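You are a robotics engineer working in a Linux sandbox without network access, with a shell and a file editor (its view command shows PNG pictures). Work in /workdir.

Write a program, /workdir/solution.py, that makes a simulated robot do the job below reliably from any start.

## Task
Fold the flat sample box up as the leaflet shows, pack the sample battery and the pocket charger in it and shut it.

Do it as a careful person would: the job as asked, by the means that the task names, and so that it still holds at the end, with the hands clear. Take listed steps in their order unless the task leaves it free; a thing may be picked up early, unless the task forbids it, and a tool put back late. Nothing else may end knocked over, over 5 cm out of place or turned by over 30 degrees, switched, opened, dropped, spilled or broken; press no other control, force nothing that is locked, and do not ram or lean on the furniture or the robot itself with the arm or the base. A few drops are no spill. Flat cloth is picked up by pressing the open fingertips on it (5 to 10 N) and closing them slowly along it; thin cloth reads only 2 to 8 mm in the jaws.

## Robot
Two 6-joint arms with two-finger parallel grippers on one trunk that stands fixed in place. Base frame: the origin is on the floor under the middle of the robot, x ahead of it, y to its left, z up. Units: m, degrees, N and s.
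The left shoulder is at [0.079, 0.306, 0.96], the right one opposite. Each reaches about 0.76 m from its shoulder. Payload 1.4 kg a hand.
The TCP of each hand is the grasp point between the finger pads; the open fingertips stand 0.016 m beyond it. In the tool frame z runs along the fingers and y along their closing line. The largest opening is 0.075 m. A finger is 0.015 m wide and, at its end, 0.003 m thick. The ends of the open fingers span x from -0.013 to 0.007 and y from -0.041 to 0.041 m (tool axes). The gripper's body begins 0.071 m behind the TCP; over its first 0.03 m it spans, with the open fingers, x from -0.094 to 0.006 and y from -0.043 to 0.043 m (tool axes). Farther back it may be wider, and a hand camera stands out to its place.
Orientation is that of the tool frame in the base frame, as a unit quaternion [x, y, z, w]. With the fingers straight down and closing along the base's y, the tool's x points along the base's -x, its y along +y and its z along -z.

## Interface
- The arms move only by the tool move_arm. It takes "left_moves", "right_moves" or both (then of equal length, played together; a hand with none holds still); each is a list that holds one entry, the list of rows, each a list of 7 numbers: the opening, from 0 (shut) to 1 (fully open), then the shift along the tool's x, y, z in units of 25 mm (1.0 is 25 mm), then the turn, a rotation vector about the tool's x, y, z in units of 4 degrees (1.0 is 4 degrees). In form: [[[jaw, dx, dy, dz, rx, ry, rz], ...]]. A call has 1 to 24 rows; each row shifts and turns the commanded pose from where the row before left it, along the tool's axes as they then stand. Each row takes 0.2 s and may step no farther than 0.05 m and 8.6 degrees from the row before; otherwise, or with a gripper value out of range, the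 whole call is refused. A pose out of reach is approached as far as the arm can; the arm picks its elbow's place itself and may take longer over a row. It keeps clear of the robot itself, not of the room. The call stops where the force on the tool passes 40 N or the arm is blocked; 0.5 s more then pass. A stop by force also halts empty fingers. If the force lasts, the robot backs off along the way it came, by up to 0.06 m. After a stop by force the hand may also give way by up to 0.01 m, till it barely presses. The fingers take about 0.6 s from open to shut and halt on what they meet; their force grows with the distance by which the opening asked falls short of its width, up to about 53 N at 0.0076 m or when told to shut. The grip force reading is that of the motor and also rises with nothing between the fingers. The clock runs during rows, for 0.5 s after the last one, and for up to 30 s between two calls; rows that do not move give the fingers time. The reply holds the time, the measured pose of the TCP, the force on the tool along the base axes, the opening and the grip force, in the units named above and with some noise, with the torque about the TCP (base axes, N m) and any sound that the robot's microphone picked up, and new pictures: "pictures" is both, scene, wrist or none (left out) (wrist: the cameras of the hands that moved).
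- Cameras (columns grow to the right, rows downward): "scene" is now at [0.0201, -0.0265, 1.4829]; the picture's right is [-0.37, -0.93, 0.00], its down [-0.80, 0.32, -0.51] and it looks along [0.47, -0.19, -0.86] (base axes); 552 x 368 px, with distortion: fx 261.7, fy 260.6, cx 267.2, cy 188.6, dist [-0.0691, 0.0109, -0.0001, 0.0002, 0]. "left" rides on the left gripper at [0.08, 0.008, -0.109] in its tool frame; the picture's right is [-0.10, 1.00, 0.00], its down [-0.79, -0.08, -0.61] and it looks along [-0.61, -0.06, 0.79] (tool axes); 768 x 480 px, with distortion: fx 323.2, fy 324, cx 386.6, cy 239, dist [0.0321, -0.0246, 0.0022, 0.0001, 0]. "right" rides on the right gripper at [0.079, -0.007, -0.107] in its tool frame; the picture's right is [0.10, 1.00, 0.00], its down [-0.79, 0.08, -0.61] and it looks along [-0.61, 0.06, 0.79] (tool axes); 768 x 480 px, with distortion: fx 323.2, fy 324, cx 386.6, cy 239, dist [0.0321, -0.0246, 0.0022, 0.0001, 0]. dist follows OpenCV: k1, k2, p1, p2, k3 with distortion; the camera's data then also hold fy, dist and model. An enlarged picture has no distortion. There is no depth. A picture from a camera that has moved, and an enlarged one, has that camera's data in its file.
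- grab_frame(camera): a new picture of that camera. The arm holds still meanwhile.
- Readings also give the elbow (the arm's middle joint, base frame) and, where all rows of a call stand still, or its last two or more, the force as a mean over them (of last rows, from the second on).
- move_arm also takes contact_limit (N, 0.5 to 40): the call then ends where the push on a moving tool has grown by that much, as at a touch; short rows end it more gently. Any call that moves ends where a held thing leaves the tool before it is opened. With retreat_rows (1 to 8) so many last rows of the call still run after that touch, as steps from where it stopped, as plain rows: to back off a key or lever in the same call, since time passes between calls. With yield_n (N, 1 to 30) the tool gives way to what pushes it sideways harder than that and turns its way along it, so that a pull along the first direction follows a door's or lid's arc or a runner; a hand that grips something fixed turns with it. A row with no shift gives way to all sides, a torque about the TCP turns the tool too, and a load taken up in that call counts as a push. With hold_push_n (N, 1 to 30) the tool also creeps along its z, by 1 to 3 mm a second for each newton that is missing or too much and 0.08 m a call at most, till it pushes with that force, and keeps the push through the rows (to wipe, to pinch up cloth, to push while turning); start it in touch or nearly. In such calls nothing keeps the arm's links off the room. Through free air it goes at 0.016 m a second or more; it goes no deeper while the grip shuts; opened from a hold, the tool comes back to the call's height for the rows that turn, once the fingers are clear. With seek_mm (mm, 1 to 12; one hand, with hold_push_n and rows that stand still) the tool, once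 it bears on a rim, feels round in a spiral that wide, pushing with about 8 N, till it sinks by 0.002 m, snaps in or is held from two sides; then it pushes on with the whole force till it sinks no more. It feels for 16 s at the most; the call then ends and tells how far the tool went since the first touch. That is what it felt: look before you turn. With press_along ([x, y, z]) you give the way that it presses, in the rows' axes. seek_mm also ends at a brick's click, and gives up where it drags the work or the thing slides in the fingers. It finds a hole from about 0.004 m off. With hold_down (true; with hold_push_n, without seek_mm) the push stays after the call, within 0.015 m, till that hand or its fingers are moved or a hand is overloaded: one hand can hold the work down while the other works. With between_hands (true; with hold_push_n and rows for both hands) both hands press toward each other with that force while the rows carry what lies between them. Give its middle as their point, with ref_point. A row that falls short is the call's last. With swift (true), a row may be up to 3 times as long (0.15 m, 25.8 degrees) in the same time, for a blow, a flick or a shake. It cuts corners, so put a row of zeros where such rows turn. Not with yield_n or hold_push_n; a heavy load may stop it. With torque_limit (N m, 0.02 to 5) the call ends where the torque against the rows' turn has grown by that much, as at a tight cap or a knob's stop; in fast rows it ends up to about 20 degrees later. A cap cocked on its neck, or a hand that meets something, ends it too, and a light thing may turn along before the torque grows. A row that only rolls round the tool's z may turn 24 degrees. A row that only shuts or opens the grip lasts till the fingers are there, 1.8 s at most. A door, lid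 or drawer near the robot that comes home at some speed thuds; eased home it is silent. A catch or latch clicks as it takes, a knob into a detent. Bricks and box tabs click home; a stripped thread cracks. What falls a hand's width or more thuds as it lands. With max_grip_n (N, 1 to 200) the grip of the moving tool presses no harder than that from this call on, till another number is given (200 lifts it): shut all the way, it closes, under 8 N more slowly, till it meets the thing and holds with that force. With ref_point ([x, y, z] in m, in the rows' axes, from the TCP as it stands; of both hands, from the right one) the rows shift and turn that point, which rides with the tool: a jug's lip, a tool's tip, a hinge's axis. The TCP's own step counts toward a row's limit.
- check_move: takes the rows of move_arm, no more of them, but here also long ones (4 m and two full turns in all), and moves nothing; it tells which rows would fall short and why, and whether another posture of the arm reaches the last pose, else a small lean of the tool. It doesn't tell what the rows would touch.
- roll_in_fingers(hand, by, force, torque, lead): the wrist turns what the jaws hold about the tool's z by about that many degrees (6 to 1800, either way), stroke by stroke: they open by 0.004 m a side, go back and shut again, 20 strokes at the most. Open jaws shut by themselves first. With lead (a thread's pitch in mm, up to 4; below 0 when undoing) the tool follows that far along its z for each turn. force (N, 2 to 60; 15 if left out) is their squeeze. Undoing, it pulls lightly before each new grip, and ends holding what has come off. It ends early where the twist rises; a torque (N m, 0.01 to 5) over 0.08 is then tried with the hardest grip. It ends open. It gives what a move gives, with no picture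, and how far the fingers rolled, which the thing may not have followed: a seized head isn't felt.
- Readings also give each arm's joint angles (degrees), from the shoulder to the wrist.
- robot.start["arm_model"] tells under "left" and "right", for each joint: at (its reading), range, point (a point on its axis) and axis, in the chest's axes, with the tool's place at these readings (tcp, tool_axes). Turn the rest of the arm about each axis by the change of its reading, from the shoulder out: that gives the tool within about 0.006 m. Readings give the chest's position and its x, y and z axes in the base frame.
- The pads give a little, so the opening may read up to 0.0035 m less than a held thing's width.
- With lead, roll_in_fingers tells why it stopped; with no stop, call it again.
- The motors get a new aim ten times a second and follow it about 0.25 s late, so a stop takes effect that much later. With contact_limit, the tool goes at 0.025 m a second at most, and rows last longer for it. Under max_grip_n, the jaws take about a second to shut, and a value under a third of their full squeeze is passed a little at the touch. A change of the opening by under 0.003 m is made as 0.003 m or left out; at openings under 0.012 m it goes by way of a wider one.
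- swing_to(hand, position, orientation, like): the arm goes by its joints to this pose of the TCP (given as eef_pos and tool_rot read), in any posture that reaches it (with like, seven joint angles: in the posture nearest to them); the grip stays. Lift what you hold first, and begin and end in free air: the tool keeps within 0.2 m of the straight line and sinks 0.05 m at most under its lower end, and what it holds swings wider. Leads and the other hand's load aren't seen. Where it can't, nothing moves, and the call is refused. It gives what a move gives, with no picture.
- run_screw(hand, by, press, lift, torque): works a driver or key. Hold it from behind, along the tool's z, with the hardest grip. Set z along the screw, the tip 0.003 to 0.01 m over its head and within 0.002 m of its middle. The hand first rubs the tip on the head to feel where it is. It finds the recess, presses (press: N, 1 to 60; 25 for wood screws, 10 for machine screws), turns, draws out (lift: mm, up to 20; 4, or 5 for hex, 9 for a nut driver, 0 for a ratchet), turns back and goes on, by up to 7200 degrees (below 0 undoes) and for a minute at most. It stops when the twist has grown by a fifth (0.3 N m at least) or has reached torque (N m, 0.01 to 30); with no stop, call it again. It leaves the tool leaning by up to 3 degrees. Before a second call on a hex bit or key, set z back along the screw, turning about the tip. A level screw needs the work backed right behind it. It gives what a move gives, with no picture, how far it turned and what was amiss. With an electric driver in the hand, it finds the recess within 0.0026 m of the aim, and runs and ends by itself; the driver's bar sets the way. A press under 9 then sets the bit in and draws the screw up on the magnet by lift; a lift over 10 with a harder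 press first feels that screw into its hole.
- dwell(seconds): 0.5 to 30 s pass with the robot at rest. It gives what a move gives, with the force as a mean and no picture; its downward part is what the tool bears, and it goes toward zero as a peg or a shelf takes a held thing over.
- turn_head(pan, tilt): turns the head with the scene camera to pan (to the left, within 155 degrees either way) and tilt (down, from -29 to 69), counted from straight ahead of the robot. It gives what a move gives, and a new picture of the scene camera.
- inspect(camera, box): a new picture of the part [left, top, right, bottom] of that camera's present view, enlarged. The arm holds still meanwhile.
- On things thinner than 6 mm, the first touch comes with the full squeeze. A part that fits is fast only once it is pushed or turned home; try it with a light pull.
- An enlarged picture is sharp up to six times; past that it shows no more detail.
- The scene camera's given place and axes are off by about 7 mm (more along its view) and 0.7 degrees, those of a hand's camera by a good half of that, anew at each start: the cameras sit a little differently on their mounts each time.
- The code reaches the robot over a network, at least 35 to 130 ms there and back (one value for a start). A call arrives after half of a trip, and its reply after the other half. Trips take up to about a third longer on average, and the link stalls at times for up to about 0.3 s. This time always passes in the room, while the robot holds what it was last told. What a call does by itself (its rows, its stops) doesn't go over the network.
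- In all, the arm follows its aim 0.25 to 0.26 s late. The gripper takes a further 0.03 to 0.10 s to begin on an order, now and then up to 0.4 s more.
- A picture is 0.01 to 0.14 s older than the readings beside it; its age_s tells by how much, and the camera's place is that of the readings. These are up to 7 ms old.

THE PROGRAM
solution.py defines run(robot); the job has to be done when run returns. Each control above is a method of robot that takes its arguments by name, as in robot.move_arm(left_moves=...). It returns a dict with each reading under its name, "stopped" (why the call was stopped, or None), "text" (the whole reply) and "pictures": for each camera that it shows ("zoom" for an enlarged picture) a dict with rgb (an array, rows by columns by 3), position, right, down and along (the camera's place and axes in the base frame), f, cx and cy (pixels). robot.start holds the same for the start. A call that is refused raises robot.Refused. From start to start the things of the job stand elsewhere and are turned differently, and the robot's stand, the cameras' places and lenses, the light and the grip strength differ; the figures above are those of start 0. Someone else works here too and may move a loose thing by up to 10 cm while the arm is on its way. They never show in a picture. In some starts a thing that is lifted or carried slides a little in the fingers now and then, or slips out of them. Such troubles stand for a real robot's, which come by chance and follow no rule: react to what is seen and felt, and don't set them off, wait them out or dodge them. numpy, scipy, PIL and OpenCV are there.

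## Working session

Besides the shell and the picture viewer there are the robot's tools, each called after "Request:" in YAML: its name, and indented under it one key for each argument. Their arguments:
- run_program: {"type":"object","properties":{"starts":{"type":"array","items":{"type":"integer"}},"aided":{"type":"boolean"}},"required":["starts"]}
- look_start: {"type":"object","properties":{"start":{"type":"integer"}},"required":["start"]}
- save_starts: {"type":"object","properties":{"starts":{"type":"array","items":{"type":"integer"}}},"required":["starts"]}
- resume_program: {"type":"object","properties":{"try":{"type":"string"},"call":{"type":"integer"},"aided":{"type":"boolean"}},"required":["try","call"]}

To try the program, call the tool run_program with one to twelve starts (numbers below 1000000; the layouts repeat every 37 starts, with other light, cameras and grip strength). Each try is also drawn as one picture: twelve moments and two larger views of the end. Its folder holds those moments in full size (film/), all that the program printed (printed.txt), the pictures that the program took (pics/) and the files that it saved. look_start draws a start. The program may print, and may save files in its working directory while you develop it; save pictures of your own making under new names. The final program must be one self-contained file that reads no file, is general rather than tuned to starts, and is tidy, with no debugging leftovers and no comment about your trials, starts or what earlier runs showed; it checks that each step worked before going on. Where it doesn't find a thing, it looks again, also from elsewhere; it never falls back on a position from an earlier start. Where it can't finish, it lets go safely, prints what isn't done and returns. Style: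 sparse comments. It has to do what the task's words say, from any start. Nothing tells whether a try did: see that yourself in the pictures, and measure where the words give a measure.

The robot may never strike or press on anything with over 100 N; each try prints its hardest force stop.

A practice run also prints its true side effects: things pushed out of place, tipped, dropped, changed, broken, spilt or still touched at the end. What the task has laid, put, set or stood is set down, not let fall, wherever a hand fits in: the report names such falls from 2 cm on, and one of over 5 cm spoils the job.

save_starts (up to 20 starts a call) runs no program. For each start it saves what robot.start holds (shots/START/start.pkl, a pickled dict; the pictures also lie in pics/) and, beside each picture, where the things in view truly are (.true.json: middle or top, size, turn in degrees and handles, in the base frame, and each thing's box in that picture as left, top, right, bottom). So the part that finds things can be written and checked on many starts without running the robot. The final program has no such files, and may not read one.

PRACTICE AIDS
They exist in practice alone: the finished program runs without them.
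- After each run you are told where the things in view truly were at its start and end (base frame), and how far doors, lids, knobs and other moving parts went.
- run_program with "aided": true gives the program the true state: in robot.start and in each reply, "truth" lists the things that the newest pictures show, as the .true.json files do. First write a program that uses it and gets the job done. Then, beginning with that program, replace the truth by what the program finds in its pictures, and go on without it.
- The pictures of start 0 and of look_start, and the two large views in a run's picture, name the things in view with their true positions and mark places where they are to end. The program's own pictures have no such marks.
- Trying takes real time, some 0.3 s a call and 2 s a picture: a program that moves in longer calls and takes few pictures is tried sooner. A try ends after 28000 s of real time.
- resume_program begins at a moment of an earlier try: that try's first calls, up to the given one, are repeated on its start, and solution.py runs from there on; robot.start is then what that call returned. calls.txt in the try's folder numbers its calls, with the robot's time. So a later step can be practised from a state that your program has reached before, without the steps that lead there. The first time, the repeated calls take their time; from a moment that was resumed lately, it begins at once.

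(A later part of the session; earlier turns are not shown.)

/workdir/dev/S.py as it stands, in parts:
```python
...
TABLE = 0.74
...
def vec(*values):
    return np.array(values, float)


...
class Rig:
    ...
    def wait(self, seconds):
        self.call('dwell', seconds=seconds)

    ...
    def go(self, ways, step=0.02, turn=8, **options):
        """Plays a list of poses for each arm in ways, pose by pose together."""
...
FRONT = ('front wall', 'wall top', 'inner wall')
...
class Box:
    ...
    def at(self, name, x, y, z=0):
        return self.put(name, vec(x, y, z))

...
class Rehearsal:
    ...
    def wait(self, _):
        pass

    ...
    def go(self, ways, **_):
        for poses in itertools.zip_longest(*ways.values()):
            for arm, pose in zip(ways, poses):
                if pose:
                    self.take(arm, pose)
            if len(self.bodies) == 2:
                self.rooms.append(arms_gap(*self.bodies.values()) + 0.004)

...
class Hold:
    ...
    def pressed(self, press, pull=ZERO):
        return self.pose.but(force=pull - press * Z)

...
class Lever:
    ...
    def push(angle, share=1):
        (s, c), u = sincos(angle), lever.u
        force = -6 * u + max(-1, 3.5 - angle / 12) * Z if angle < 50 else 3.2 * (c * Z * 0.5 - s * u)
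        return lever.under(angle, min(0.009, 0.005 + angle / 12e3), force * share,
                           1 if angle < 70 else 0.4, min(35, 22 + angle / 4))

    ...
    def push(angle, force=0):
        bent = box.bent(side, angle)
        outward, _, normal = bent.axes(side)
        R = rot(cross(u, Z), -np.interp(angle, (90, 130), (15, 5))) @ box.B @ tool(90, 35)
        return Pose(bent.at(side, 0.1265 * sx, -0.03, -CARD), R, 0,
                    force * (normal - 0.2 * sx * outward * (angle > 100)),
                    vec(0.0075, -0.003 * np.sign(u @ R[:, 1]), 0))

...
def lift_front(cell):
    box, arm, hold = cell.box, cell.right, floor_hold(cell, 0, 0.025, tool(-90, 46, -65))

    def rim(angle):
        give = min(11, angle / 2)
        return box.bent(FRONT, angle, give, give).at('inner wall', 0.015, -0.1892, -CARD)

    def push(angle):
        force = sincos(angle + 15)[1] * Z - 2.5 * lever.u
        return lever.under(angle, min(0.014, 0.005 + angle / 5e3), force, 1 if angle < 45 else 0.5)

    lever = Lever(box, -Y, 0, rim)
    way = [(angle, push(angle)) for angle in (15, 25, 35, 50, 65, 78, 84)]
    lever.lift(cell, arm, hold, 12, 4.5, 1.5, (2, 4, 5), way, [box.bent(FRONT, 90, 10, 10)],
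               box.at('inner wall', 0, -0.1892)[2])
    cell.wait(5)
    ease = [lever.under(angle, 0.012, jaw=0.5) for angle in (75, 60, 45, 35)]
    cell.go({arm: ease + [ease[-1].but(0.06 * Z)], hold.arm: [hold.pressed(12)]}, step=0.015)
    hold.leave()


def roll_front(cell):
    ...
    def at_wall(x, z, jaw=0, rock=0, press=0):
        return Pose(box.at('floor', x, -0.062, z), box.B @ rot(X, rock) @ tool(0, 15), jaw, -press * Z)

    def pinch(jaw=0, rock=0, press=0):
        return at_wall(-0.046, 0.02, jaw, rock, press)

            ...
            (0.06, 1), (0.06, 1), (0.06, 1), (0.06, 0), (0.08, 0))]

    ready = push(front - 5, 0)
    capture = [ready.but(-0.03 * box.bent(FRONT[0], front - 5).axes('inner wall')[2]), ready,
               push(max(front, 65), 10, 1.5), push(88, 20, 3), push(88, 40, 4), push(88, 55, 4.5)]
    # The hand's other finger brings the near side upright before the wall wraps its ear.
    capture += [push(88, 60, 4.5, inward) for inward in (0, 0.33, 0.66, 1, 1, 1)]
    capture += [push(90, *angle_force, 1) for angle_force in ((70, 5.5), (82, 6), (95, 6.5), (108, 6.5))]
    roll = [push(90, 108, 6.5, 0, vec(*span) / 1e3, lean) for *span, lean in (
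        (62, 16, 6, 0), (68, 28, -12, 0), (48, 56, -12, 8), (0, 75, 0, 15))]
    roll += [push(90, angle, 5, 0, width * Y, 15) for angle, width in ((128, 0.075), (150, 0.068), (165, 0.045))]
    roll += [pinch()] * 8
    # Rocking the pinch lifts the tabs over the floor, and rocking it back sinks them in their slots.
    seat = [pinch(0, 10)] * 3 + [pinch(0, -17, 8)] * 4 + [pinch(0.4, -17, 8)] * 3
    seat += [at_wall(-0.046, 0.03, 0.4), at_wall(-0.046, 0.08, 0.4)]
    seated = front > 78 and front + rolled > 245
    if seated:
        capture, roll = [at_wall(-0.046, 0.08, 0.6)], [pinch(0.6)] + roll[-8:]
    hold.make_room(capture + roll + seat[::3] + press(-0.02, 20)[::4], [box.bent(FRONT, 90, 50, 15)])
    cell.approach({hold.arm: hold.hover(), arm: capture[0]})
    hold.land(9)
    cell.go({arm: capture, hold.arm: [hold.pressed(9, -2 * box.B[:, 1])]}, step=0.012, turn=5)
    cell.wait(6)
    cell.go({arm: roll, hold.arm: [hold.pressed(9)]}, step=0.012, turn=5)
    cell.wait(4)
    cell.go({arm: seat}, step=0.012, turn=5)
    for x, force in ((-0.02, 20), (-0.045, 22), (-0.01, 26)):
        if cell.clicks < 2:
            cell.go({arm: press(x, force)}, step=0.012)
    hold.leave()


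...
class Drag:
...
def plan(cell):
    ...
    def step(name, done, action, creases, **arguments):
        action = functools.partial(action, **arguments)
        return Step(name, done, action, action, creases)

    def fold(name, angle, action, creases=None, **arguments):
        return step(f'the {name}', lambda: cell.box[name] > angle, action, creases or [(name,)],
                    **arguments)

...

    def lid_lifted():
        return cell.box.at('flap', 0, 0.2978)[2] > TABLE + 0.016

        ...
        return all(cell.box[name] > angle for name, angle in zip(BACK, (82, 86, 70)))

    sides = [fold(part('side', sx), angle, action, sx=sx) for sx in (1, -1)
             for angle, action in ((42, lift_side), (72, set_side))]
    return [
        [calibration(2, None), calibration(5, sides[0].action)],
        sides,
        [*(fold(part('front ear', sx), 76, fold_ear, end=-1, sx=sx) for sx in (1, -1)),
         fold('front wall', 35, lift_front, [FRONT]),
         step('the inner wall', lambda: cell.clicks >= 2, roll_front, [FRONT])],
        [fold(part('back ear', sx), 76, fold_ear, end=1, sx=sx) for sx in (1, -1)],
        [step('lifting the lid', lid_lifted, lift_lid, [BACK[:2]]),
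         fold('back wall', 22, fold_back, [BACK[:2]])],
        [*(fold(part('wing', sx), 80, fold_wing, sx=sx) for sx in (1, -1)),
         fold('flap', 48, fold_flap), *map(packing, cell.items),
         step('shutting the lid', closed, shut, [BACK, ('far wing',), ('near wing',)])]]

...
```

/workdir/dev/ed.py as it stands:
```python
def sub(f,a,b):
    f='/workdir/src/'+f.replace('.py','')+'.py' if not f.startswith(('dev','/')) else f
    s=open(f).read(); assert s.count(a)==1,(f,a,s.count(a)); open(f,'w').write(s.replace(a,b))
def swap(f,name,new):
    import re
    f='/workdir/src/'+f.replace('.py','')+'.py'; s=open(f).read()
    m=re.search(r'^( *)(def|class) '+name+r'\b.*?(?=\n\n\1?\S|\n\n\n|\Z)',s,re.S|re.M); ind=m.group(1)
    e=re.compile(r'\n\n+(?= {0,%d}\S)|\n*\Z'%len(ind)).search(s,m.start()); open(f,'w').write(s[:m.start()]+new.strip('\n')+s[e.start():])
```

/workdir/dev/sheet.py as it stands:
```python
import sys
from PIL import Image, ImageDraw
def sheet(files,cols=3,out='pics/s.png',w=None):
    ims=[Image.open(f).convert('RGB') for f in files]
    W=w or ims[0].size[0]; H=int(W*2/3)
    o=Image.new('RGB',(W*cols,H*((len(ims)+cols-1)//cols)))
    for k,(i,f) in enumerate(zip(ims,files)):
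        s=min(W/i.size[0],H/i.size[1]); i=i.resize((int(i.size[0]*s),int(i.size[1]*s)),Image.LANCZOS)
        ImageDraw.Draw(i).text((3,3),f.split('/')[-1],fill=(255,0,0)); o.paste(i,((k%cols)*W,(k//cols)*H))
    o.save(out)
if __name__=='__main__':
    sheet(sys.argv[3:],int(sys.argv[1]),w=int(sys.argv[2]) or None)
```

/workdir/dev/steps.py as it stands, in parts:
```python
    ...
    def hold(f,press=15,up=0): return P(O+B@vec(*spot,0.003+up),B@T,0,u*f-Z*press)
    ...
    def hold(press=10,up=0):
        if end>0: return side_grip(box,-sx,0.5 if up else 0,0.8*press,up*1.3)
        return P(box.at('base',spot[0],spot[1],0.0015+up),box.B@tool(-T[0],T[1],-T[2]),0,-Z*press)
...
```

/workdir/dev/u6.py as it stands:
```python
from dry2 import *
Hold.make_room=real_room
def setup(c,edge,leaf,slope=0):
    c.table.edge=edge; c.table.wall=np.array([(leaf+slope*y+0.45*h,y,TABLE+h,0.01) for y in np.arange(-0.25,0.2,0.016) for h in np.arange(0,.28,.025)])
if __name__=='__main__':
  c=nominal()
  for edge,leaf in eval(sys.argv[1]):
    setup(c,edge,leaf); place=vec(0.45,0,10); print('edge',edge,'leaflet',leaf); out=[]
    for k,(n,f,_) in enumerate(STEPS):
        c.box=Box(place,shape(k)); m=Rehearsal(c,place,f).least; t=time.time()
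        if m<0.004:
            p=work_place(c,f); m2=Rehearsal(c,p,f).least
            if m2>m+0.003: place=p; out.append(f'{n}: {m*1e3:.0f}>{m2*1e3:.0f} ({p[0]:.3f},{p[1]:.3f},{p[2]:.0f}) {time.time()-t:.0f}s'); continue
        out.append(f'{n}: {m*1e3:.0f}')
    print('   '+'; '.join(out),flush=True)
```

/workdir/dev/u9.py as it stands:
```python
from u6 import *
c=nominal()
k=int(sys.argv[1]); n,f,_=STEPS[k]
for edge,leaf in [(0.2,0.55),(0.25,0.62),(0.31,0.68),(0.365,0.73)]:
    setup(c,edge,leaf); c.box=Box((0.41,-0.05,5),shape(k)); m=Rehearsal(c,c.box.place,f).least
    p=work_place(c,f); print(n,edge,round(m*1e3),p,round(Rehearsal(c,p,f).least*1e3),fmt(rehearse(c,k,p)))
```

Request:
resume_program:
  try: "050_start18"
  call: 268
  aided: true

```text
start 18: the program ran to its end; ended at 667 s after 79 calls; force stops 0; side effects: none; picture: runs/054_start18/film.png
truly, at the start (base frame, m): flat sample box middle [0.35, -0.115, 0.741], turned 14.0 degrees; sample battery middle [0.406, 0.219, 0.748], turned 178.0 degrees; flat sample box inside top [0.35, -0.114, 0.743], turned 14.0 degrees; pocket charger middle [0.305, -0.402, 0.749], turned -52.0 degrees; flat sample box lid middle [0.305, 0.065, 0.741], turned to -0.0 degrees (shut 90.0, open 0.0); flat sample box left lid wing middle [0.204, 0.043, 0.741], turned to 0.0 degrees (shut 90.0, open 0.0); flat sample box back wall middle [0.327, -0.022, 0.741], turned to -0.0 degrees (shut 90.0, open 0.0); flat sample box lid flap middle [0.285, 0.149, 0.741], turned to -0.0 degrees (shut 90.0, open 0.0); flat sample box left back ear middle [0.216, -0.053, 0.741], turned to 0.0 degrees (shut 90.0, open 0.0); flat sample box right lid wing middle [0.405, 0.093, 0.741], turned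 to 0.0 degrees (shut 90.0, open 0.0); flat sample box right back ear middle [0.44, 0.002, 0.741], turned to 0.0 degrees (shut 90.0, open 0.0); flat sample box wall top middle [0.381, -0.24, 0.741], turned to -0.0 degrees (shut 90.0, open 0.0); flat sample box front wall middle [0.373, -0.208, 0.741], turned to -0.0 degrees (shut 90.0, open 0.0); flat sample box left front ear middle [0.261, -0.233, 0.741], turned to -0.0 degrees (shut 90.0, open 0.0); flat sample box inner wall middle [0.389, -0.271, 0.741], turned to -0.0 degrees (shut 90.0, open 0.0); flat sample box left side middle [0.238, -0.143, 0.741], turned to -0.0 degrees (shut 90.0, open 0.0)
truly, at the end (base frame, m): flat sample box middle [0.401, -0.08, 0.742], turned 16.0 degrees; sample battery middle [0.419, 0.327, 0.748], turned 179.0 degrees; flat sample box inside top [0.401, -0.079, 0.743], turned 16.0 degrees; pocket charger middle [0.305, -0.402, 0.749], turned -52.0 degrees; flat sample box lid flap middle [0.324, 0.181, 0.742], turned to 0.0 degrees (shut 90.0, open 0.0); flat sample box wall top middle [0.419, -0.141, 0.8], turned to 83.1 degrees (shut 90.0, open 0.0); flat sample box front wall middle [0.42, -0.144, 0.771], turned to 89.6 degrees (shut 90.0, open 0.0); flat sample box inner wall middle [0.418, -0.138, 0.772], turned to 96.1 degrees (shut 90.0, open 0.0)
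truly, parts that move: flat sample box lid turns from 90 (shut) to 0 (open) degrees: -0 at the start, -0 to -0 on the way, 0 at the end; flat sample box left lid wing turns from 90 (shut) to 0 (open) degrees: 0 at the start, 0 to 0.5 on the way, 0.5 at the end; flat sample box back wall turns from 90 (shut) to 0 (open) degrees: -0 at the start, -0 to 0.4 on the way, -0 at the end; flat sample box lid flap turns from 90 (shut) to 0 (open) degrees: -0 at the start, -0 to -0 on the way, 0 at the end; flat sample box left back ear turns from 90 (shut) to 0 (open) degrees: 0 at the start, -0.9 to 0 on the way, -0.8 at the end; flat sample box right lid wing turns from 90 (shut) to 0 (open) degrees: 0 at the start, 0 to 0.1 on the way, 0.1 at the end; flat sample box right back ear turns from 90 (shut) to 0 (open) degrees: 0 at the start, 0 to 0.1 on the way, 0.1 at the end; flat sample box wall top turns from 90 (shut) to 0 (open) degrees: -0 at the start, -0 to 98.1 on the way, 83.1 at the end
END box 0.401 -0.080 16 err(6,8,0.4) S+~90 S-~90 FE+~90 FE-=90 fr=90 top=83 in=96 347 calls
```

```bash
cd /workdir && dev/tr 054 | head -36
```

```text
[268 0s] ===== the inner wall
278 #2 R[-40 -131 68]d[1 -4 0]F[0 0 0]w67.0| 17 S+=90 S-=79 FE+=90 FE-=90 fr=56
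281 #4 R[-41 -54 95]d[-2 -2 -1]F[3 4 -4]w75.0| 16 S+=90 S-=79 FE+=90 FE-=91 fr=90 top=9 in=7
284 #6 R[-40 -40 84]d[-1 -8 -1]F[5 6 -8]w75.0| 16 S+=90 S-=79 FE+=96 FE-=95 fr=91 top=31 in=12
287 #8 R[-39 -38 81]d[0 -8 -2]F[3 5 -7]w67.0| 16 S+=90 S-=79 FE+=97 FE-=96 fr=91 top=38 in=12
290 #10 R[-43 -37 78]d[-4 -7 -5]F[6 5 -7]w54.4| 16 S+=90 S-=89 FE+=95 FE-=94 fr=91 top=46 in=12
293 #12 R[-43 -38 78]d[-4 -7 -5]F[6 5 -7]w54.4| 16 S+=90 S-=89 FE+=95 FE-=94 fr=91 top=46 in=12
296 #14 R[-45 -32 63]d[-6 -10 -5]F[5 5 -11]w47.5| 16 S+=91 S-=92 FE+=90 FE-=94 fr=90 top=70 in=17
299 #16 R[-44 -32 59]d[-3 -12 7]F[4 3 -16]w40.4| 17 S+=91 S-=92 FE+=90 FE-=90 fr=90 top=73 in=24
303 #2 R[-43 -32 51]d[-1 -12 -1]F[0 0 -7]w74.2| 17 S+=91 S-=90 FE+=90 FE-=90 fr=90 top=97 in=20
306 #4 R[-42 -33 49]d[-1 -13 -3]F[0 0 -5]w74.4| 17 S+=91 S-=90 FE+=90 FE-=90 fr=90 top=98 in=22
309 #6 R[-42 -39 29]d[1 -11 4]F[1 -2 -8]w68.5| 17 S+=91 S-=90 FE+=90 FE-=90 fr=90 top=98 in=53
312 #8 R[-41 -53 27]d[3 -2 7]F[1 -1 -6]w18.9| 18 S+=90 S-=89 FE+=90 FE-=90 fr=90 top=90 in=73
315 #10 R[-41 -53 27]d[3 -2 7]F[1 -1 -6]w18.6| 18 S+=90 S-=89 FE+=90 FE-=90 fr=90 top=89 in=74
318 #12 R[-41 -53 27]d[3 -2 7]F[1 -1 -6]w18.4| 18 S+=90 S-=89 FE+=90 FE-=90 fr=90 top=88 in=76
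321 #14 R[-41 -52 27]d[3 -2 7]F[1 -1 -6]w18.1| 18 S+=90 S-=89 FE+=90 FE-=90 fr=90 top=87 in=77
324 #15 R[-41 -52 27]d[3 -2 7]F[1 -1 -6]w17.8| 18 S+=90 S-=89 FE+=90 FE-=90 fr=90 top=86 in=78
328 #2 R[-42 -59 27]d[2 -8 7]F[2 4 -8]w10.5 | 18 S+=91 S-=88 FE+=90 FE-=90 fr=90 top=70 in=109
[329 650s] heard click, click
331 #4 R[-43 -57 25]d[-2 1 5]F[2 -4 -12]w13.7 | 15 S+=91 S-=89 FE+=90 FE-=90 fr=90 top=83 in=97
334 #6 R[-43 -57 25]d[-2 1 5]F[2 -4 -12]w13.7 | 15 S+=91 S-=89 FE+=90 FE-=90 fr=90 top=83 in=97
337 #8 R[-54 -57 12]d[-11 0 -8]F[1 -1 -4]w29.7 | 16 S+=91 S-=89 FE+=90 FE-=90 fr=90 top=83 in=96
340 #10 R[-54 -57 12]d[-11 0 -8]F[1 -1 -4]w29.7 | 16 S+=91 S-=89 FE+=90 FE-=90 fr=90 top=83 in=96
343 #12 R[-45 -59 78]d[-3 -3 -2]F[0 0 1]w29.7 | 16 S+=91 S-=89 FE+=90 FE-=90 fr=90 top=83 in=96
[347 667s] see 16 S+~90 S-~90 FE+~90 FE-=90 fr=90 top=83 in=96 1s
[347 667s] ===== the far back ear
```

```bash
cd /workdir && python3 - <<'E'
import sys; sys.path.insert(0,'dev')
from ed import *
sub('f_folds','''    roll = [push(90, 108, 6.5, 0, vec(*span) / 1e3, lean) for *span, lean in (''','''    capture += [push(90, 108, 6.5, 0, vec(*span) / 1e3, lean) for *span, lean in (''')
sub('f_folds','''    roll += [push(90, angle, 5, 0, width * Y, 15)''','''    roll = [push(90, angle, 5, 0, width * Y, 15)''')
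sub('f_folds','''    roll += [pinch()] * 8
''','')
sub('f_folds','''    seat = [pinch(0, 10)] * 3 + [pinch(0, -17, 8)] * 4''','''    seat = [pinch()] * 8 + [pinch(0, 10)] * 8 + [pinch(0, -17, 8)] * 4''')
sub('f_folds','''    seated = front > 78 and front + rolled > 245
    if seated:
        capture, roll = [at_wall(-0.046, 0.08, 0.6)], [pinch(0.6)] + roll[-8:]''','''    if front > 78 and front + rolled > 245:
        capture, roll = [at_wall(-0.046, 0.08, 0.6)], [pinch(0.6)]''')
sub('f_folds','''    cell.wait(6)
    cell.go({arm: roll, hold.arm: [hold.pressed(9)]}, step=0.012, turn=5)
    cell.wait(4)
    cell.go({arm: seat}, step=0.012, turn=5)
''','''    cell.wait(5)
    cell.go({arm: roll + seat, hold.arm: [hold.pressed(9)]}, step=0.012, turn=5)
''')
sub('g_job','''         fold('front wall', 35, lift_front, [FRONT]),''','''         step('the front wall', front_lifted, lift_front, [FRONT]),''')
sub('g_job','''    def lid_lifted():''','''    def front_lifted():
        return cell.box.at('inner wall', 0, -0.1892)[2] > TABLE + 0.06 or cell.box['wall top'] > 45

    def lid_lifted():''')
E
./build ""
```

```text
(no output)
```

Request:
run_program:
  starts: [18,2]
  aided: true

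```text
start 18: the program ran to its end; ended at 1032 s after 422 calls; force stops 0; side effects: none; picture: runs/055_start18/film.png
truly, at the start (base frame, m): flat sample box middle [0.35, -0.115, 0.741], turned 14.0 degrees; sample battery middle [0.406, 0.219, 0.748], turned 178.0 degrees; flat sample box inside top [0.35, -0.114, 0.743], turned 14.0 degrees; pocket charger middle [0.305, -0.402, 0.749], turned -52.0 degrees; flat sample box lid middle [0.305, 0.065, 0.741], turned to -0.0 degrees (shut 90.0, open 0.0); flat sample box left lid wing middle [0.204, 0.043, 0.741], turned to 0.0 degrees (shut 90.0, open 0.0); flat sample box back wall middle [0.327, -0.022, 0.741], turned to -0.0 degrees (shut 90.0, open 0.0); flat sample box lid flap middle [0.285, 0.149, 0.741], turned to -0.0 degrees (shut 90.0, open 0.0); flat sample box left back ear middle [0.216, -0.053, 0.741], turned to 0.0 degrees (shut 90.0, open 0.0); flat sample box right lid wing middle [0.405, 0.093, 0.741], turned to 0.0 degrees (shut 90.0, open 0.0); flat sample box right back ear middle [0.44, 0.002, 0.741], turned to 0.0 degrees (shut 90.0, open 0.0); flat sample box wall top middle [0.381, -0.24, 0.741], turned to -0.0 degrees (shut 90.0, open 0.0); flat sample box front wall middle [0.373, -0.208, 0.741], turned to -0.0 degrees (shut 90.0, open 0.0); flat sample box left front ear middle [0.261, -0.233, 0.741], turned to -0.0 degrees (shut 90.0, open 0.0); flat sample box inner wall middle [0.389, -0.271, 0.741], turned to -0.0 degrees (shut 90.0, open 0.0); flat sample box left side middle [0.238, -0.143, 0.741], turned to -0.0 degrees (shut 90.0, open 0.0)
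truly, at the end (base frame, m): flat sample box middle [0.398, -0.057, 0.741], turned -1.0 degrees; sample battery middle [0.422, 0.358, 0.748], turned -178.0 degrees; flat sample box inside top [0.398, -0.055, 0.743], turned -1.0 degrees; pocket charger middle [0.305, -0.402, 0.749], turned -52.0 degrees; flat sample box lid flap middle [0.4, 0.152, 0.868], turned to 62.9 degrees (shut 90.0, open 0.0); flat sample box left lid wing middle [0.318, 0.1, 0.824], turned to 90.2 degrees (shut 90.0, open 0.0); flat sample box lid middle [0.4, 0.11, 0.805], turned to 14.1 degrees (shut 90.0, open 0.0); flat sample box wall top middle [0.397, -0.12, 0.8], turned to 83.8 degrees (shut 90.0, open 0.0)
truly, parts that move: flat sample box lid turns from 90 (shut) to 0 (open) degrees: -0 at the start, -0 to 31.3 on the way, 14.1 at the end; flat sample box left lid wing turns from 90 (shut) to 0 (open) degrees: 0 at the start, 0 to 151.3 on the way, 90.2 at the end; flat sample box back wall turns from 90 (shut) to 0 (open) degrees: -0 at the start, -1.1 to 75.1 on the way, 25.3 at the end; flat sample box lid flap turns from 90 (shut) to 0 (open) degrees: -0 at the start, -15 to 107.2 on the way, 62.9 at the end; flat sample box left back ear turns from 90 (shut) to 0 (open) degrees: 0 at the start, -7.1 to 150.3 on the way, 89.4 at the end; flat sample box right lid wing turns from 90 (shut) to 0 (open) degrees: 0 at the start, 0 to 150.5 on the way, 89.6 at the end; flat sample box right back ear turns from 90 (shut) to 0 (open) degrees: 0 at the start, -0.3 to 150.5 on the way, 89.2 at the end; flat sample box wall top turns from 90 (shut) to 0 (open) degrees: -0 at the start, -0.1 to 97.8 on the way, 83.8 at the end
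Hitch: the battery has moved
Hitch: stopped in row 4 (left hand): the held thing left the tool; the commanded pose is now the measured one
al(cell, cell.box.place, action)
  File "solution.py", line 1062, in __init__
    action(self)
    ~~~~~~^^^^^^
  File "solution.py", line 1728, in <lambda>
    lambda stand_in: try_berth(stand_in, item), [])
                     ~~~~~~~~~^^^^^^^^^^^^^^^^
  File "solution.py", line 1673, in try_berth
    arm, berth = berth_for(cell, item)
                 ~~~~~~~~~^^^^^^^^^^^^
  File "solution.py", line 1668, in berth_for
    box, arm = cell.box, cell.left if item.place[1] > 0 else cell.right
                                      ~~~~~~~~~~^^^
TypeError: 'NoneType' object is not subscriptable

END box 0.398 -0.057 -1 err(6,11,0.2) S+~90 S-~90 FE+~90 FE-=90 fr~90 top=84 in~98 BE+~92 BE-~92 bk~26 lid=14 flap=63 W+~91 W-=90 422 calls

start 2: the program ran to its end; ended at 1447 s after 637 calls; force stops 0; side effects: none; picture: runs/055_start2/film.png
truly, at the start (base frame, m): flat sample box middle [0.42, 0.002, 0.741], turned -169.0 degrees; sample battery middle [0.42, 0.459, 0.748], turned -46.0 degrees; flat sample box inside top [0.42, 0.001, 0.743], turned -169.0 degrees; pocket charger middle [0.31, -0.4, 0.749], turned -129.0 degrees; flat sample box right lid wing middle [0.356, -0.204, 0.741], turned to 0.0 degrees (shut 90.0, open 0.0); flat sample box right back ear middle [0.325, -0.111, 0.741], turned to 0.0 degrees (shut 90.0, open 0.0); flat sample box lid middle [0.456, -0.18, 0.741], turned to -0.0 degrees (shut 90.0, open 0.0); flat sample box back wall middle [0.439, -0.092, 0.741], turned to -0.0 degrees (shut 90.0, open 0.0); flat sample box lid flap middle [0.473, -0.264, 0.741], turned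 to -0.0 degrees (shut 90.0, open 0.0); flat sample box right side middle [0.306, -0.02, 0.741], turned to -0.0 degrees (shut 90.0, open 0.0); flat sample box left lid wing middle [0.558, -0.163, 0.741], turned to 0.0 degrees (shut 90.0, open 0.0); flat sample box left back ear middle [0.551, -0.066, 0.741], turned to 0.0 degrees (shut 90.0, open 0.0); flat sample box right front ear middle [0.288, 0.071, 0.741], turned to -0.0 degrees (shut 90.0, open 0.0); flat sample box left side middle [0.533, 0.025, 0.741], turned to -0.0 degrees (shut 90.0, open 0.0); flat sample box front wall middle [0.401, 0.096, 0.741], turned to -0.0 degrees (shut 90.0, open 0.0); flat sample box wall top middle [0.395, 0.128, 0.741], turned to -0.0 degrees (shut 90.0, open 0.0)
truly, at the end (base frame, m): flat sample box middle [0.312, -0.154, 0.741], turned 127.0 degrees; sample battery middle [0.284, -0.128, 0.751], turned 128.0 degrees; flat sample box inside top [0.31, -0.155, 0.743], turned 127.0 degrees; pocket charger middle [0.336, -0.185, 0.752], turned -53.0 degrees; flat sample box left lid wing middle [0.308, -0.26, 0.844], turned to 89.0 degrees (shut 90.0, open 0.0); flat sample box lid flap middle [0.269, -0.186, 0.922], turned to 34.4 degrees (shut 90.0, open 0.0); flat sample box lid middle [0.242, -0.206, 0.847], turned to 53.2 degrees (shut 90.0, open 0.0); flat sample box left back ear middle [0.294, -0.239, 0.771], turned to 86.6 degrees (shut 90.0, open 0.0); flat sample box left side middle [0.364, -0.224, 0.771], turned to 89.0 degrees (shut 90.0, open 0.0); flat sample box back wall middle [0.244, -0.205, 0.764], turned to 51.4 degrees (shut 90.0, open 0.0); flat sample box right lid wing middle [0.21, -0.128, 0.844], turned to 89.6 degrees (shut 90.0, open 0.0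); flat sample box right back ear middle [0.226, -0.146, 0.771], turned to 89.5 degrees (shut 90.0, open 0.0); flat sample box wall top middle [0.363, -0.116, 0.8], turned to 81.8 degrees (shut 90.0, open 0.0); flat sample box inner wall middle [0.36, -0.118, 0.772], turned to 97.4 degrees (shut 90.0, open 0.0); flat sample box front wall middle [0.365, -0.114, 0.771], turned to 89.6 degrees (shut 90.0, open 0.0)
truly, parts that move: flat sample box right lid wing turns from 90 (shut) to 0 (open) degrees: 0 at the start, 0 to 151.1 on the way, 89.6 at the end; flat sample box right back ear turns from 90 (shut) to 0 (open) degrees: 0 at the start, -3.3 to 150.5 on the way, 89.5 at the end; flat sample box lid turns from 90 (shut) to 0 (open) degrees: -0 at the start, -0 to 84.7 on the way, 53.2 at the end; flat sample box back wall turns from 90 (shut) to 0 (open) degrees: -0 at the start, -1 to 90.5 on the way, 51.4 at the end; flat sample box lid flap turns from 90 (shut) to 0 (open) degrees: -0 at the start, -17.7 to 105.8 on the way, 34.4 at the end; flat sample box right side turns from 90 (shut) to 0 (open) degrees: -0 at the start, -0 to 136.1 on the way, 89 at the end; flat sample box left lid wing turns from 90 (shut) to 0 (open) degrees: 0 at the start, 0 to 150.7 on the way, 89 at the end; flat sample box left back ear turns from 90 (shut) to 0 (open) degrees: 0 at the start, -2.3 to 140.5 on the way, 86.6 at the end
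Hitch: stopped in row 7 (left hand): the held thing left the tool; the commanded pose is now the measured one
Hitch: the box is not to be seen
Hitch: the box is not to be seen
Hitch: the box has moved
Hitch: the box is not to be seen
Hitch: the box has moved
Hitch: the box is not to be seen
Hitch: the box has moved
Hitch: the box is not to be seen
Hitch: the box has moved
Hitch: the box is not to be seen
Not done: the far wing, the near wing, shutting the lid.
END box 0.312 0.154 53 err(11,7,5.6) S+=89 S-~90 FE+=90 FE-~90 fr=90 top=82 in=97 BE+=87(est 80) BE-=90 bk=51(est 61) lid=53(est 34) flap=34(est 61) W+=89(est 64) W-=90(est 20) 637 calls
```

```bash
cd /workdir; for r in 055_start18 055_start2; do dev/lg $r 28 | grep -v learn; done
```

```text
 > 0.350 -0.115 14 err(6,6,-0.3) 
[28 31s] ===== the calibration
   [29 31s] slide_item battery [0.4   0.296]
   [39 57s] find battery [ 0.485  0.207 -3.   ] err(23,22,85) z0.748 tilt0
   [39 57s] slide_item battery [0.4   0.296]
   [41 61s] HITCH ('the battery has moved',) slide_item:1556 < arrange:1634 < act:1781 < attempt:1759 > 0.350 -0.115 14 err(6,7,-0.3) 
[48 69s] ===== the calibration
   [49 69s] slide_item battery [0.4   0.296]
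   [60 96s] find battery [ 0.399  0.297 91.5  ] err(6,6,-0) z0.748 tilt0
   [61 96s] move_box [ 0.38  -0.128  0.   ] > 0.373 -0.133 2 err(5,6,0.2) 
   [76 122s] move_box [ 0.378 -0.112  2.25 ] > 0.373 -0.124 2 err(5,7,0.2) 
[109 181s] ===== the far side > 0.373 -0.124 2 err(6,7,0.1) S+~74
[124 225s] ===== the near side
   [125 225s] slide_item battery [0.424 0.332]
   [136 249s] find battery [ 0.429  0.335 90.75 ] err(7,5,-2) z0.748 tilt0
   [137 249s] move_box [ 0.4   -0.053 20.   ] > 0.393 -0.069 17 err(6,7,-0.4) S+~74 > 0.395 -0.070 18 err(7,8,-0.2) S+~74 S-~64
[164 314s] ===== the near side > 0.395 -0.070 18 err(7,8,-0.2) S+~74 S-~80
[177 357s] ===== the far front ear > 0.393 -0.073 15 err(7,7,-0.2) S+~73 S-~80 FE+~92
[191 403s] ===== the near front ear > 0.393 -0.074 15 err(6,7,-0.2) S+~73 S-~80 FE+~92 FE-=90
[205 446s] ===== the front wall > 0.393 -0.074 15 err(6,6,-0.1) S+~73 S-~80 FE+~92 FE-=90 fr=49 top=3(est 8) in=1
[220 488s] ===== the inner wall
   [232 530s] heard click, click > 0.398 -0.075 15 err(5,7,-0.2) TRAY
[236 541s] ===== the far back ear > 0.400 -0.073 15 err(5,7,0.1) TRAY BE+~92
[250 587s] ===== the near back ear
   [251 587s] slide_item battery [0.424 0.368]
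   [262 609s] find battery [ 0.422  0.369 90.   ] err(6,4,-3) z0.748 tilt0
   [263 609s] move_box [ 0.365 -0.041  0.   ] > 0.364 -0.048 0 err(6,7,-0.2) TRAY BE+~92 > 0.365 -0.047 0 err(7,7,-0.2) TRAY BE
[285 678s] ===== lifting the lid
   [287 678s] move_box [ 0.37  -0.128  0.   ] > 0.366 -0.128 1 err(5,7,-0.6) TRAY BE > 0.366 -0.129 0 err(6,7,0.4) TRAY BE bk~5 lid~13
[309 745s] ===== the back wall
   [311 745s] move_box [ 0.37  -0.101  0.   ] > 0.365 -0.107 0 err(5,8,-0.4) TRAY BE bk~5 lid~13 > 0.365 -0.106 0 err(5,7,-0.6) TRAY BE bk~35 lid~14
[333 814s] ===== the far wing
   [335 814s] move_box [ 0.38  -0.048 20.   ] > 0.375 -0.054 20 err(5,8,-0.8) TRAY BE bk~35 lid=14 > 0.374 -0.055 19 err(5,8,-0.1) TRAY BE bk~33 lid=14 W+=90
[357 880s] ===== the near wing
   [359 880s] move_box [ 0.435 -0.098  0.   ] > 0.429 -0.105 0 err(6,8,0.0) TRAY BE bk~33 lid~14 W+~91 > 0.429 -0.104 0 err(6,8,0.0) TRAY BE bk~32 lid~14 flap=-2 W+~91 W-~88
[383 949s] ===== the flap > 0.431 -0.104 0 err(6,9,-0.2) TRAY BE bk~26 lid~14 flap=63 W+~91 W-~88
[397 992s] ===== packing the battery
   [399 992s] move_box [ 0.4   -0.048  0.   ] > 0.398 -0.057 -1 err(6,11,0.2) TRAY BE bk~26 lid=14 flap=63 W+~91 W-=90
   [415 1022s] STOPPED stopped in row 4 (left hand): the held thing left the tool; the commanded pose is now the measured one | t: 1021.9 left_eef_pos: [0.4419, 0.3302, 0.8354] left_tool_rot: [0.663, 0.748, 0.002, 0.021]
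   [415 1022s] HITCH ('stopped in row 4 (left hand): the held thing left the tool; the commanded pose is now the measured one',) go:335 < travel:403 < carry_in:1701 < pack:1660 > 0.398 -0.057 -1 err(6,11,0.2) TRAY BE bk~
[422 1032s] ===== packing the battery
   [422 1032s] Traceback (most recent call last):
     File "solution.py", line 1929, in run
       else: real_run(robot)
             ~~~~~~~~^^^^^^^
     File "solution.py", line 1796, in run
       undone = work(cell) if cell.table else ['all of the job']
                ~~~~^^^^^^
     File "solution.py", line 1784, in work
       attempt(cell, act)
       ~~~~~~~^^^^^^^^^^^
     File "solution.py", line 1827, in <lambda>
       new = lambda *a, **k: f(old, *a, **k)
                             ~^^^^^^^^^^^^^^
     File "solution.py", line 1895, in _
       old(cell, action)
       ~~~^^^^^^^^^^^^^^
     File "solution.py", line 1759, in attempt
       action()
       ~~~~~~^^
     File "solution.py", line 1781, in act
       arrange(cell, step.trial)
       ~~~~~~~^^^^^^^^^^^^^^^^^^
     File "solution.py", line 1623, in arrange
       trial = Rehearsal(cell, cell.box.place, action)
     File "solution.py", line 1062, in __init__
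       action(self)
       ~~~~~~^^^^^^
     File "solution.py", line 1728, in <lambda>
       lambda stand_in: try_berth(stand_in, item), [])
                        ~~~~~~~~~^^^^^^^^^^^^^^^^
     File "solution.py", line 1673, in try_berth
       arm, berth = berth_for(cell, item)
                    ~~~~~~~~~^^^^^^^^^^^^
     File "solution.py", line 1668, in berth_for
       box, arm = cell.box, cell.left if item.place[1] > 0 else cell.right
                                         ~~~~~~~~~~^^^
   TypeError: 'NoneType' object is not subscriptable
   
   [422 1032s] END 1077s real {'swing_to': 2, 'move_arm': 688, 'turn_head': 1, 'inspect': 87, 'grab_frame': 13, 'dwell': 186}

 > 0.420 -0.002 -11 err(11,-2,0.5) 
[29 30s] ===== the calibration
   [31 30s] move_box [  0.4    -0.048 -10.   ] > 0.396 -0.036 -11 err(12,-2,0.8) 
   [44 63s] move_box [ 0.395 -0.048 -5.   ] > 0.386 -0.043 -7 err(13,-1,0.7) 
[77 128s] ===== the far side > 0.386 -0.043 -7 err(13,-2,0.5) S+~72
[92 166s] ===== the far side > 0.386 -0.043 -7 err(13,-2,0.5) S+~81
[105 209s] ===== the near side > 0.386 -0.044 -6 err(13,-1,0.6) S+~81 S-~66
[119 247s] ===== the near side
   [121 247s] move_box [ 0.415 -0.048  0.   ] > 0.399 -0.045 -3 err(13,-2,1.1) S+~81 S-~66 > 0.399 -0.045 -3 err(13,-2,1.3) S+~81 S-~80
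[147 320s] ===== the far front ear > 0.399 -0.048 -4 err(13,-2,0.6) S+~78 S-~80 FE+~87
[161 365s] ===== the near front ear > 0.399 -0.049 -4 err(13,-1,1.2) S+~78 S-~80 FE+~87 FE-=90(est 84)
[175 409s] ===== the front wall > 0.399 -0.049 -4 err(13,-2,1.4) S+~78 S-~79 FE+~89 FE-=90(est 85) fr=50 top=1 in=1
[190 449s] ===== the inner wall
   [192 449s] move_box [ 0.41  -0.053 10.   ] > 0.401 -0.049 9 err(12,-3,1.0) S+~78 S-~79 FE+~89 FE-=90(est 85) fr=49 top=1(est 5) in=1
   [213 521s] STOPPED stopped in row 7 (left hand): the held thing left the tool; the commanded pose is now the measured one | t: 521.0 left_eef_pos: [0.3688, 0.1215, 0.8196] left_tool_rot: [0.108, 0.973, 0.134, 0.151] l
   [213 521s] HITCH ('stopped in row 7 (left hand): the held thing left the tool; the commanded pose is now the measured one',) go:335 < roll_front:1366 < act:1782 < attempt:1759 > 0.398 -0.047 10 err(12,-2,0.8) S+~81 S-
[224 538s] ===== the inner wall
   [235 580s] heard click, click > 0.402 -0.048 10 err(12,-2,0.8) TRAY
[239 592s] ===== the far back ear
   [241 592s] move_box [ 0.4   -0.048  7.5  ] > 0.391 -0.046 6 err(13,-2,1.3) TRAY > 0.393 -0.045 7 err(14,-2,0.7) TRAY BE+~80
[263 661s] ===== the near back ear
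   [265 661s] move_box [ 0.405 -0.048  0.   ] > 0.397 -0.046 -1 err(13,-2,1.0) TRAY BE+~80 > 0.398 -0.046 -1 err(12,-2,1.0) TRAY BE+~80 BE-~93
[288 731s] ===== lifting the lid > 0.399 -0.047 -2 err(12,-2,1.6) TRAY BE+~80 BE-~93 bk~6 lid=15
[303 775s] ===== the back wall > 0.400 -0.045 -1 err(13,-2,0.1) TRAY BE+~80 BE-~93 bk~34 lid=19
[317 820s] ===== the far wing
   [319 820s] move_box [ 0.4   -0.048 12.5  ] > 0.387 -0.045 12 err(13,-2,0.3) TRAY BE+~80 BE-~93 bk~34 lid=19 > 0.388 -0.045 11 err(12,0,1.3) TRAY BE+~80 BE-~93 bk~36 lid=18 W+~90
[340 888s] ===== the near wing
   [342 888s] move_box [ 0.45  -0.048  7.5  ] > 0.438 -0.048 6 err(13,1,1.9) TRAY BE+~80 BE-~93 bk~36 lid~18 W+~90 > 0.438 -0.047 7 err(13,-1,0.5) TRAY BE+~80 BE-~93 bk~36 lid~18 flap=-5(est 0) W+~90 W-=90
[365 957s] ===== the flap > 0.440 -0.047 6 err(13,-2,1.1) TRAY BE+~80 BE-~93 bk~20 lid=19(est 26) flap=62(est 50) W+~90 W-=90
[379 1001s] ===== packing the battery
   [391 1025s] find battery [ 0.423 -0.045 96.625] err(20,-0,1) z0.751 tilt0 > 0.440 -0.047 6 err(13,-2,1.1) TRAY BE+~80 BE-~93 bk~20 lid=19(est 26) flap=62(est 50) W+~90 W-=90
[392 1025s] ===== packing the charger
   [393 1025s] move_box [ 0.365 -0.048  0.   ] > 0.357 -0.043 -1 err(13,-2,1.4) TRAY BE+~80 BE-~93 bk~20 lid=19(est 26) flap=62(est 50) W+~90 W-=90
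   [413 1071s] find charger [ 0.41  -0.045 91.125] err(14,-0,1) z0.752 tilt0 > 0.357 -0.043 -1 err(13,-3,1.4) TRAY BE+~80 BE-~93 bk~20 lid=19(est 26) flap=62(est 50) W+~90 W-=90
[414 1071s] ===== shutting the lid
   [414 1071s] move_box [ 0.41  -0.048  0.   ] > 0.397 -0.041 0 err(13,-1,1.1) TRAY BE+~80 BE-~93 bk~20 lid=19(est 26) flap=62(est 50) W+~90 W-=90 > 0.405 -0.064 -3 err(14,-2,0.4) TRAY BE+~80 BE-~93 bk~42 lid~29 flap~58 
[438 1144s] ===== shutting the lid
   [453 1193s] agreement 0.83 > 0.415 -0.068 -4 err(14,-2,0.6) TRAY BE+~80 BE-~93 bk~61 lid~34 flap~61 W+~64 W-~20
[453 1193s] ===== the far wing
   [453 1193s] move_box [ 0.33   0.154 50.   ]
   [464 1224s] agreement 0.73
   [466 1224s] agreement 0.74
   [470 1228s] agreement 0.74
   [474 1232s] agreement 0.74
   [478 1237s] agreement 0.73
   [482 1242s] agreement 0.74
   [482 1242s] HITCH ('the box is not to be seen',) see:961 < move_box:1603 < arrange:1637 > 0.322 0.158 48 err(10,6,2.8) TRAY BE+=86(est 80) BE-=90 bk=51(est 61) lid=53(est 34) flap=33(est 61) W+=89(est 64) W-=90(est 20
   [485 1244s] agreement 0.75
   [487 1244s] agreement 0.74
   [491 1248s] agreement 0.74
   [495 1252s] agreement 0.74
   [499 1257s] agreement 0.74
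   [503 1263s] agreement 0.74
   [503 1263s] HITCH ('the box is not to be seen',) see:961 < attempt:1759 > 0.322 0.158 48 err(11,6,4.2) TRAY BE+=86(est 80) BE-=90 bk=51(est 61) lid=53(est 34) flap=33(est 61) W+=89(est 64) W-=90(est 20)
[505 1265s] ===== the far wing
   [508 1272s] HITCH ('the box has moved',) approach:1023 < crease:1257 < fold_wing:1428 < act:1782 < attempt:1759
   [510 1275s] HITCH ('a pose is out of reach',) legs:292 < rows:302 < go:321 < let_go:441 < attempt:1763
   [518 1288s] agreement 0.74
   [520 1288s] agreement 0.74
   [524 1293s] agreement 0.75
   [528 1297s] agreement 0.75
   [532 1302s] agreement 0.75
   [536 1308s] agreement 0.75
   [536 1308s] HITCH ('the box is not to be seen',) see:961 < attempt:1759 > 0.321 0.158 49 err(9,6,3.6) TRAY BE+=86(est 80) BE-=90 bk=51(est 61) lid=53(est 34) flap=34(est 61) W+=89(est 64) W-=90(est 20)
[538 1310s] ===== the far wing
   [541 1317s] HITCH ('the box has moved',) approach:1023 < crease:1257 < fold_wing:1428 < act:1782 < attempt:1759
   [543 1320s] HITCH ('a pose is out of reach',) legs:292 < rows:302 < go:321 < let_go:441 < attempt:1763
   [551 1333s] agreement 0.76
   [553 1333s] agreement 0.76
   [557 1338s] agreement 0.76
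   [561 1342s] agreement 0.76
   [565 1347s] agreement 0.77
   [569 1353s] agreement 0.77
   [569 1353s] HITCH ('the box is not to be seen',) see:961 < attempt:1759 > 0.317 0.156 51 err(12,9,6.5) TRAY BE+=87(est 80) BE-=90 bk=52(est 61) lid=53(est 34) flap=34(est 61) W+=89(est 64) W-=90(est 20)
[571 1355s] ===== the far wing
   [574 1363s] HITCH ('the box has moved',) approach:1023 < crease:1257 < fold_wing:1428 < act:1782 < attempt:1759
   [576 1366s] HITCH ('a pose is out of reach',) legs:292 < rows:302 < go:321 < let_go:441 < attempt:1763
   [584 1379s] agreement 0.77
   [586 1379s] agreement 0.76
   [590 1383s] agreement 0.77
   [594 1387s] agreement 0.77
   [598 1393s] agreement 0.77
   [602 1398s] agreement 0.76
   [602 1398s] HITCH ('the box is not to be seen',) see:961 < attempt:1759 > 0.314 0.155 52 err(14,9,5.9) TRAY BE+=87(est 80) BE-=90 bk=52(est 61) lid=53(est 34) flap=34(est 61) W+=89(est 64) W-=90(est 20)
[604 1401s] ===== the far wing
   [607 1408s] HITCH ('the box has moved',) approach:1023 < crease:1257 < fold_wing:1428 < act:1782 < attempt:1759
   [609 1411s] HITCH ('a pose is out of reach',) legs:292 < rows:302 < go:321 < let_go:441 < attempt:1763
   [617 1424s] agreement 0.77
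   [619 1424s] agreement 0.78
   [623 1429s] agreement 0.76
   [627 1433s] agreement 0.77
   [631 1439s] agreement 0.77
   [635 1444s] agreement 0.78
   [635 1444s] HITCH ('the box is not to be seen',) see:961 < attempt:1759 > 0.312 0.154 53 err(11,7,5.6) TRAY BE+=87(est 80) BE-=90 bk=51(est 61) lid=53(est 34) flap=34(est 61) W+=89(est 64) W-=90(est 20)
   [637 1447s] END 1465s real {'swing_to': 12, 'move_arm': 937, 'turn_head': 31, 'inspect': 122, 'grab_frame': 18, 'dwell': 210}
```

```bash
cd /workdir && ls runs/055_start2/film; ls runs/055_start2/pics | grep png | awk -F_ '$1>=410 && $1<=470' | tr '\n' ' '; python3 dev/sheet.py 3 530 $(ls runs/055_start2/pics/*zoom.png | awk -F/ '{n=substr($4,1,3)+0; if(n>=424 && n<=470) print}' | head -6)
```

```text
00_0s.png
01_80s.png
02_176s.png
03_395s.png
04_760s.png
05_1053s.png
06_1232s.png
07_1293s.png
08_1342s.png
09_1386s.png
10_1429s.png
11_1447s.png
415_zoom.png 416_zoom.png 417_zoom.png 420_zoom.png 430_zoom.png 431_zoom.png 432_zoom.png 434_left.png 442_zoom.png 443_zoom.png 444_zoom.png 446_zoom.png 452_zoom.png 453_zoom.png 455_right.png 465_zoom.png 466_zoom.png 468_zoom.png 
```

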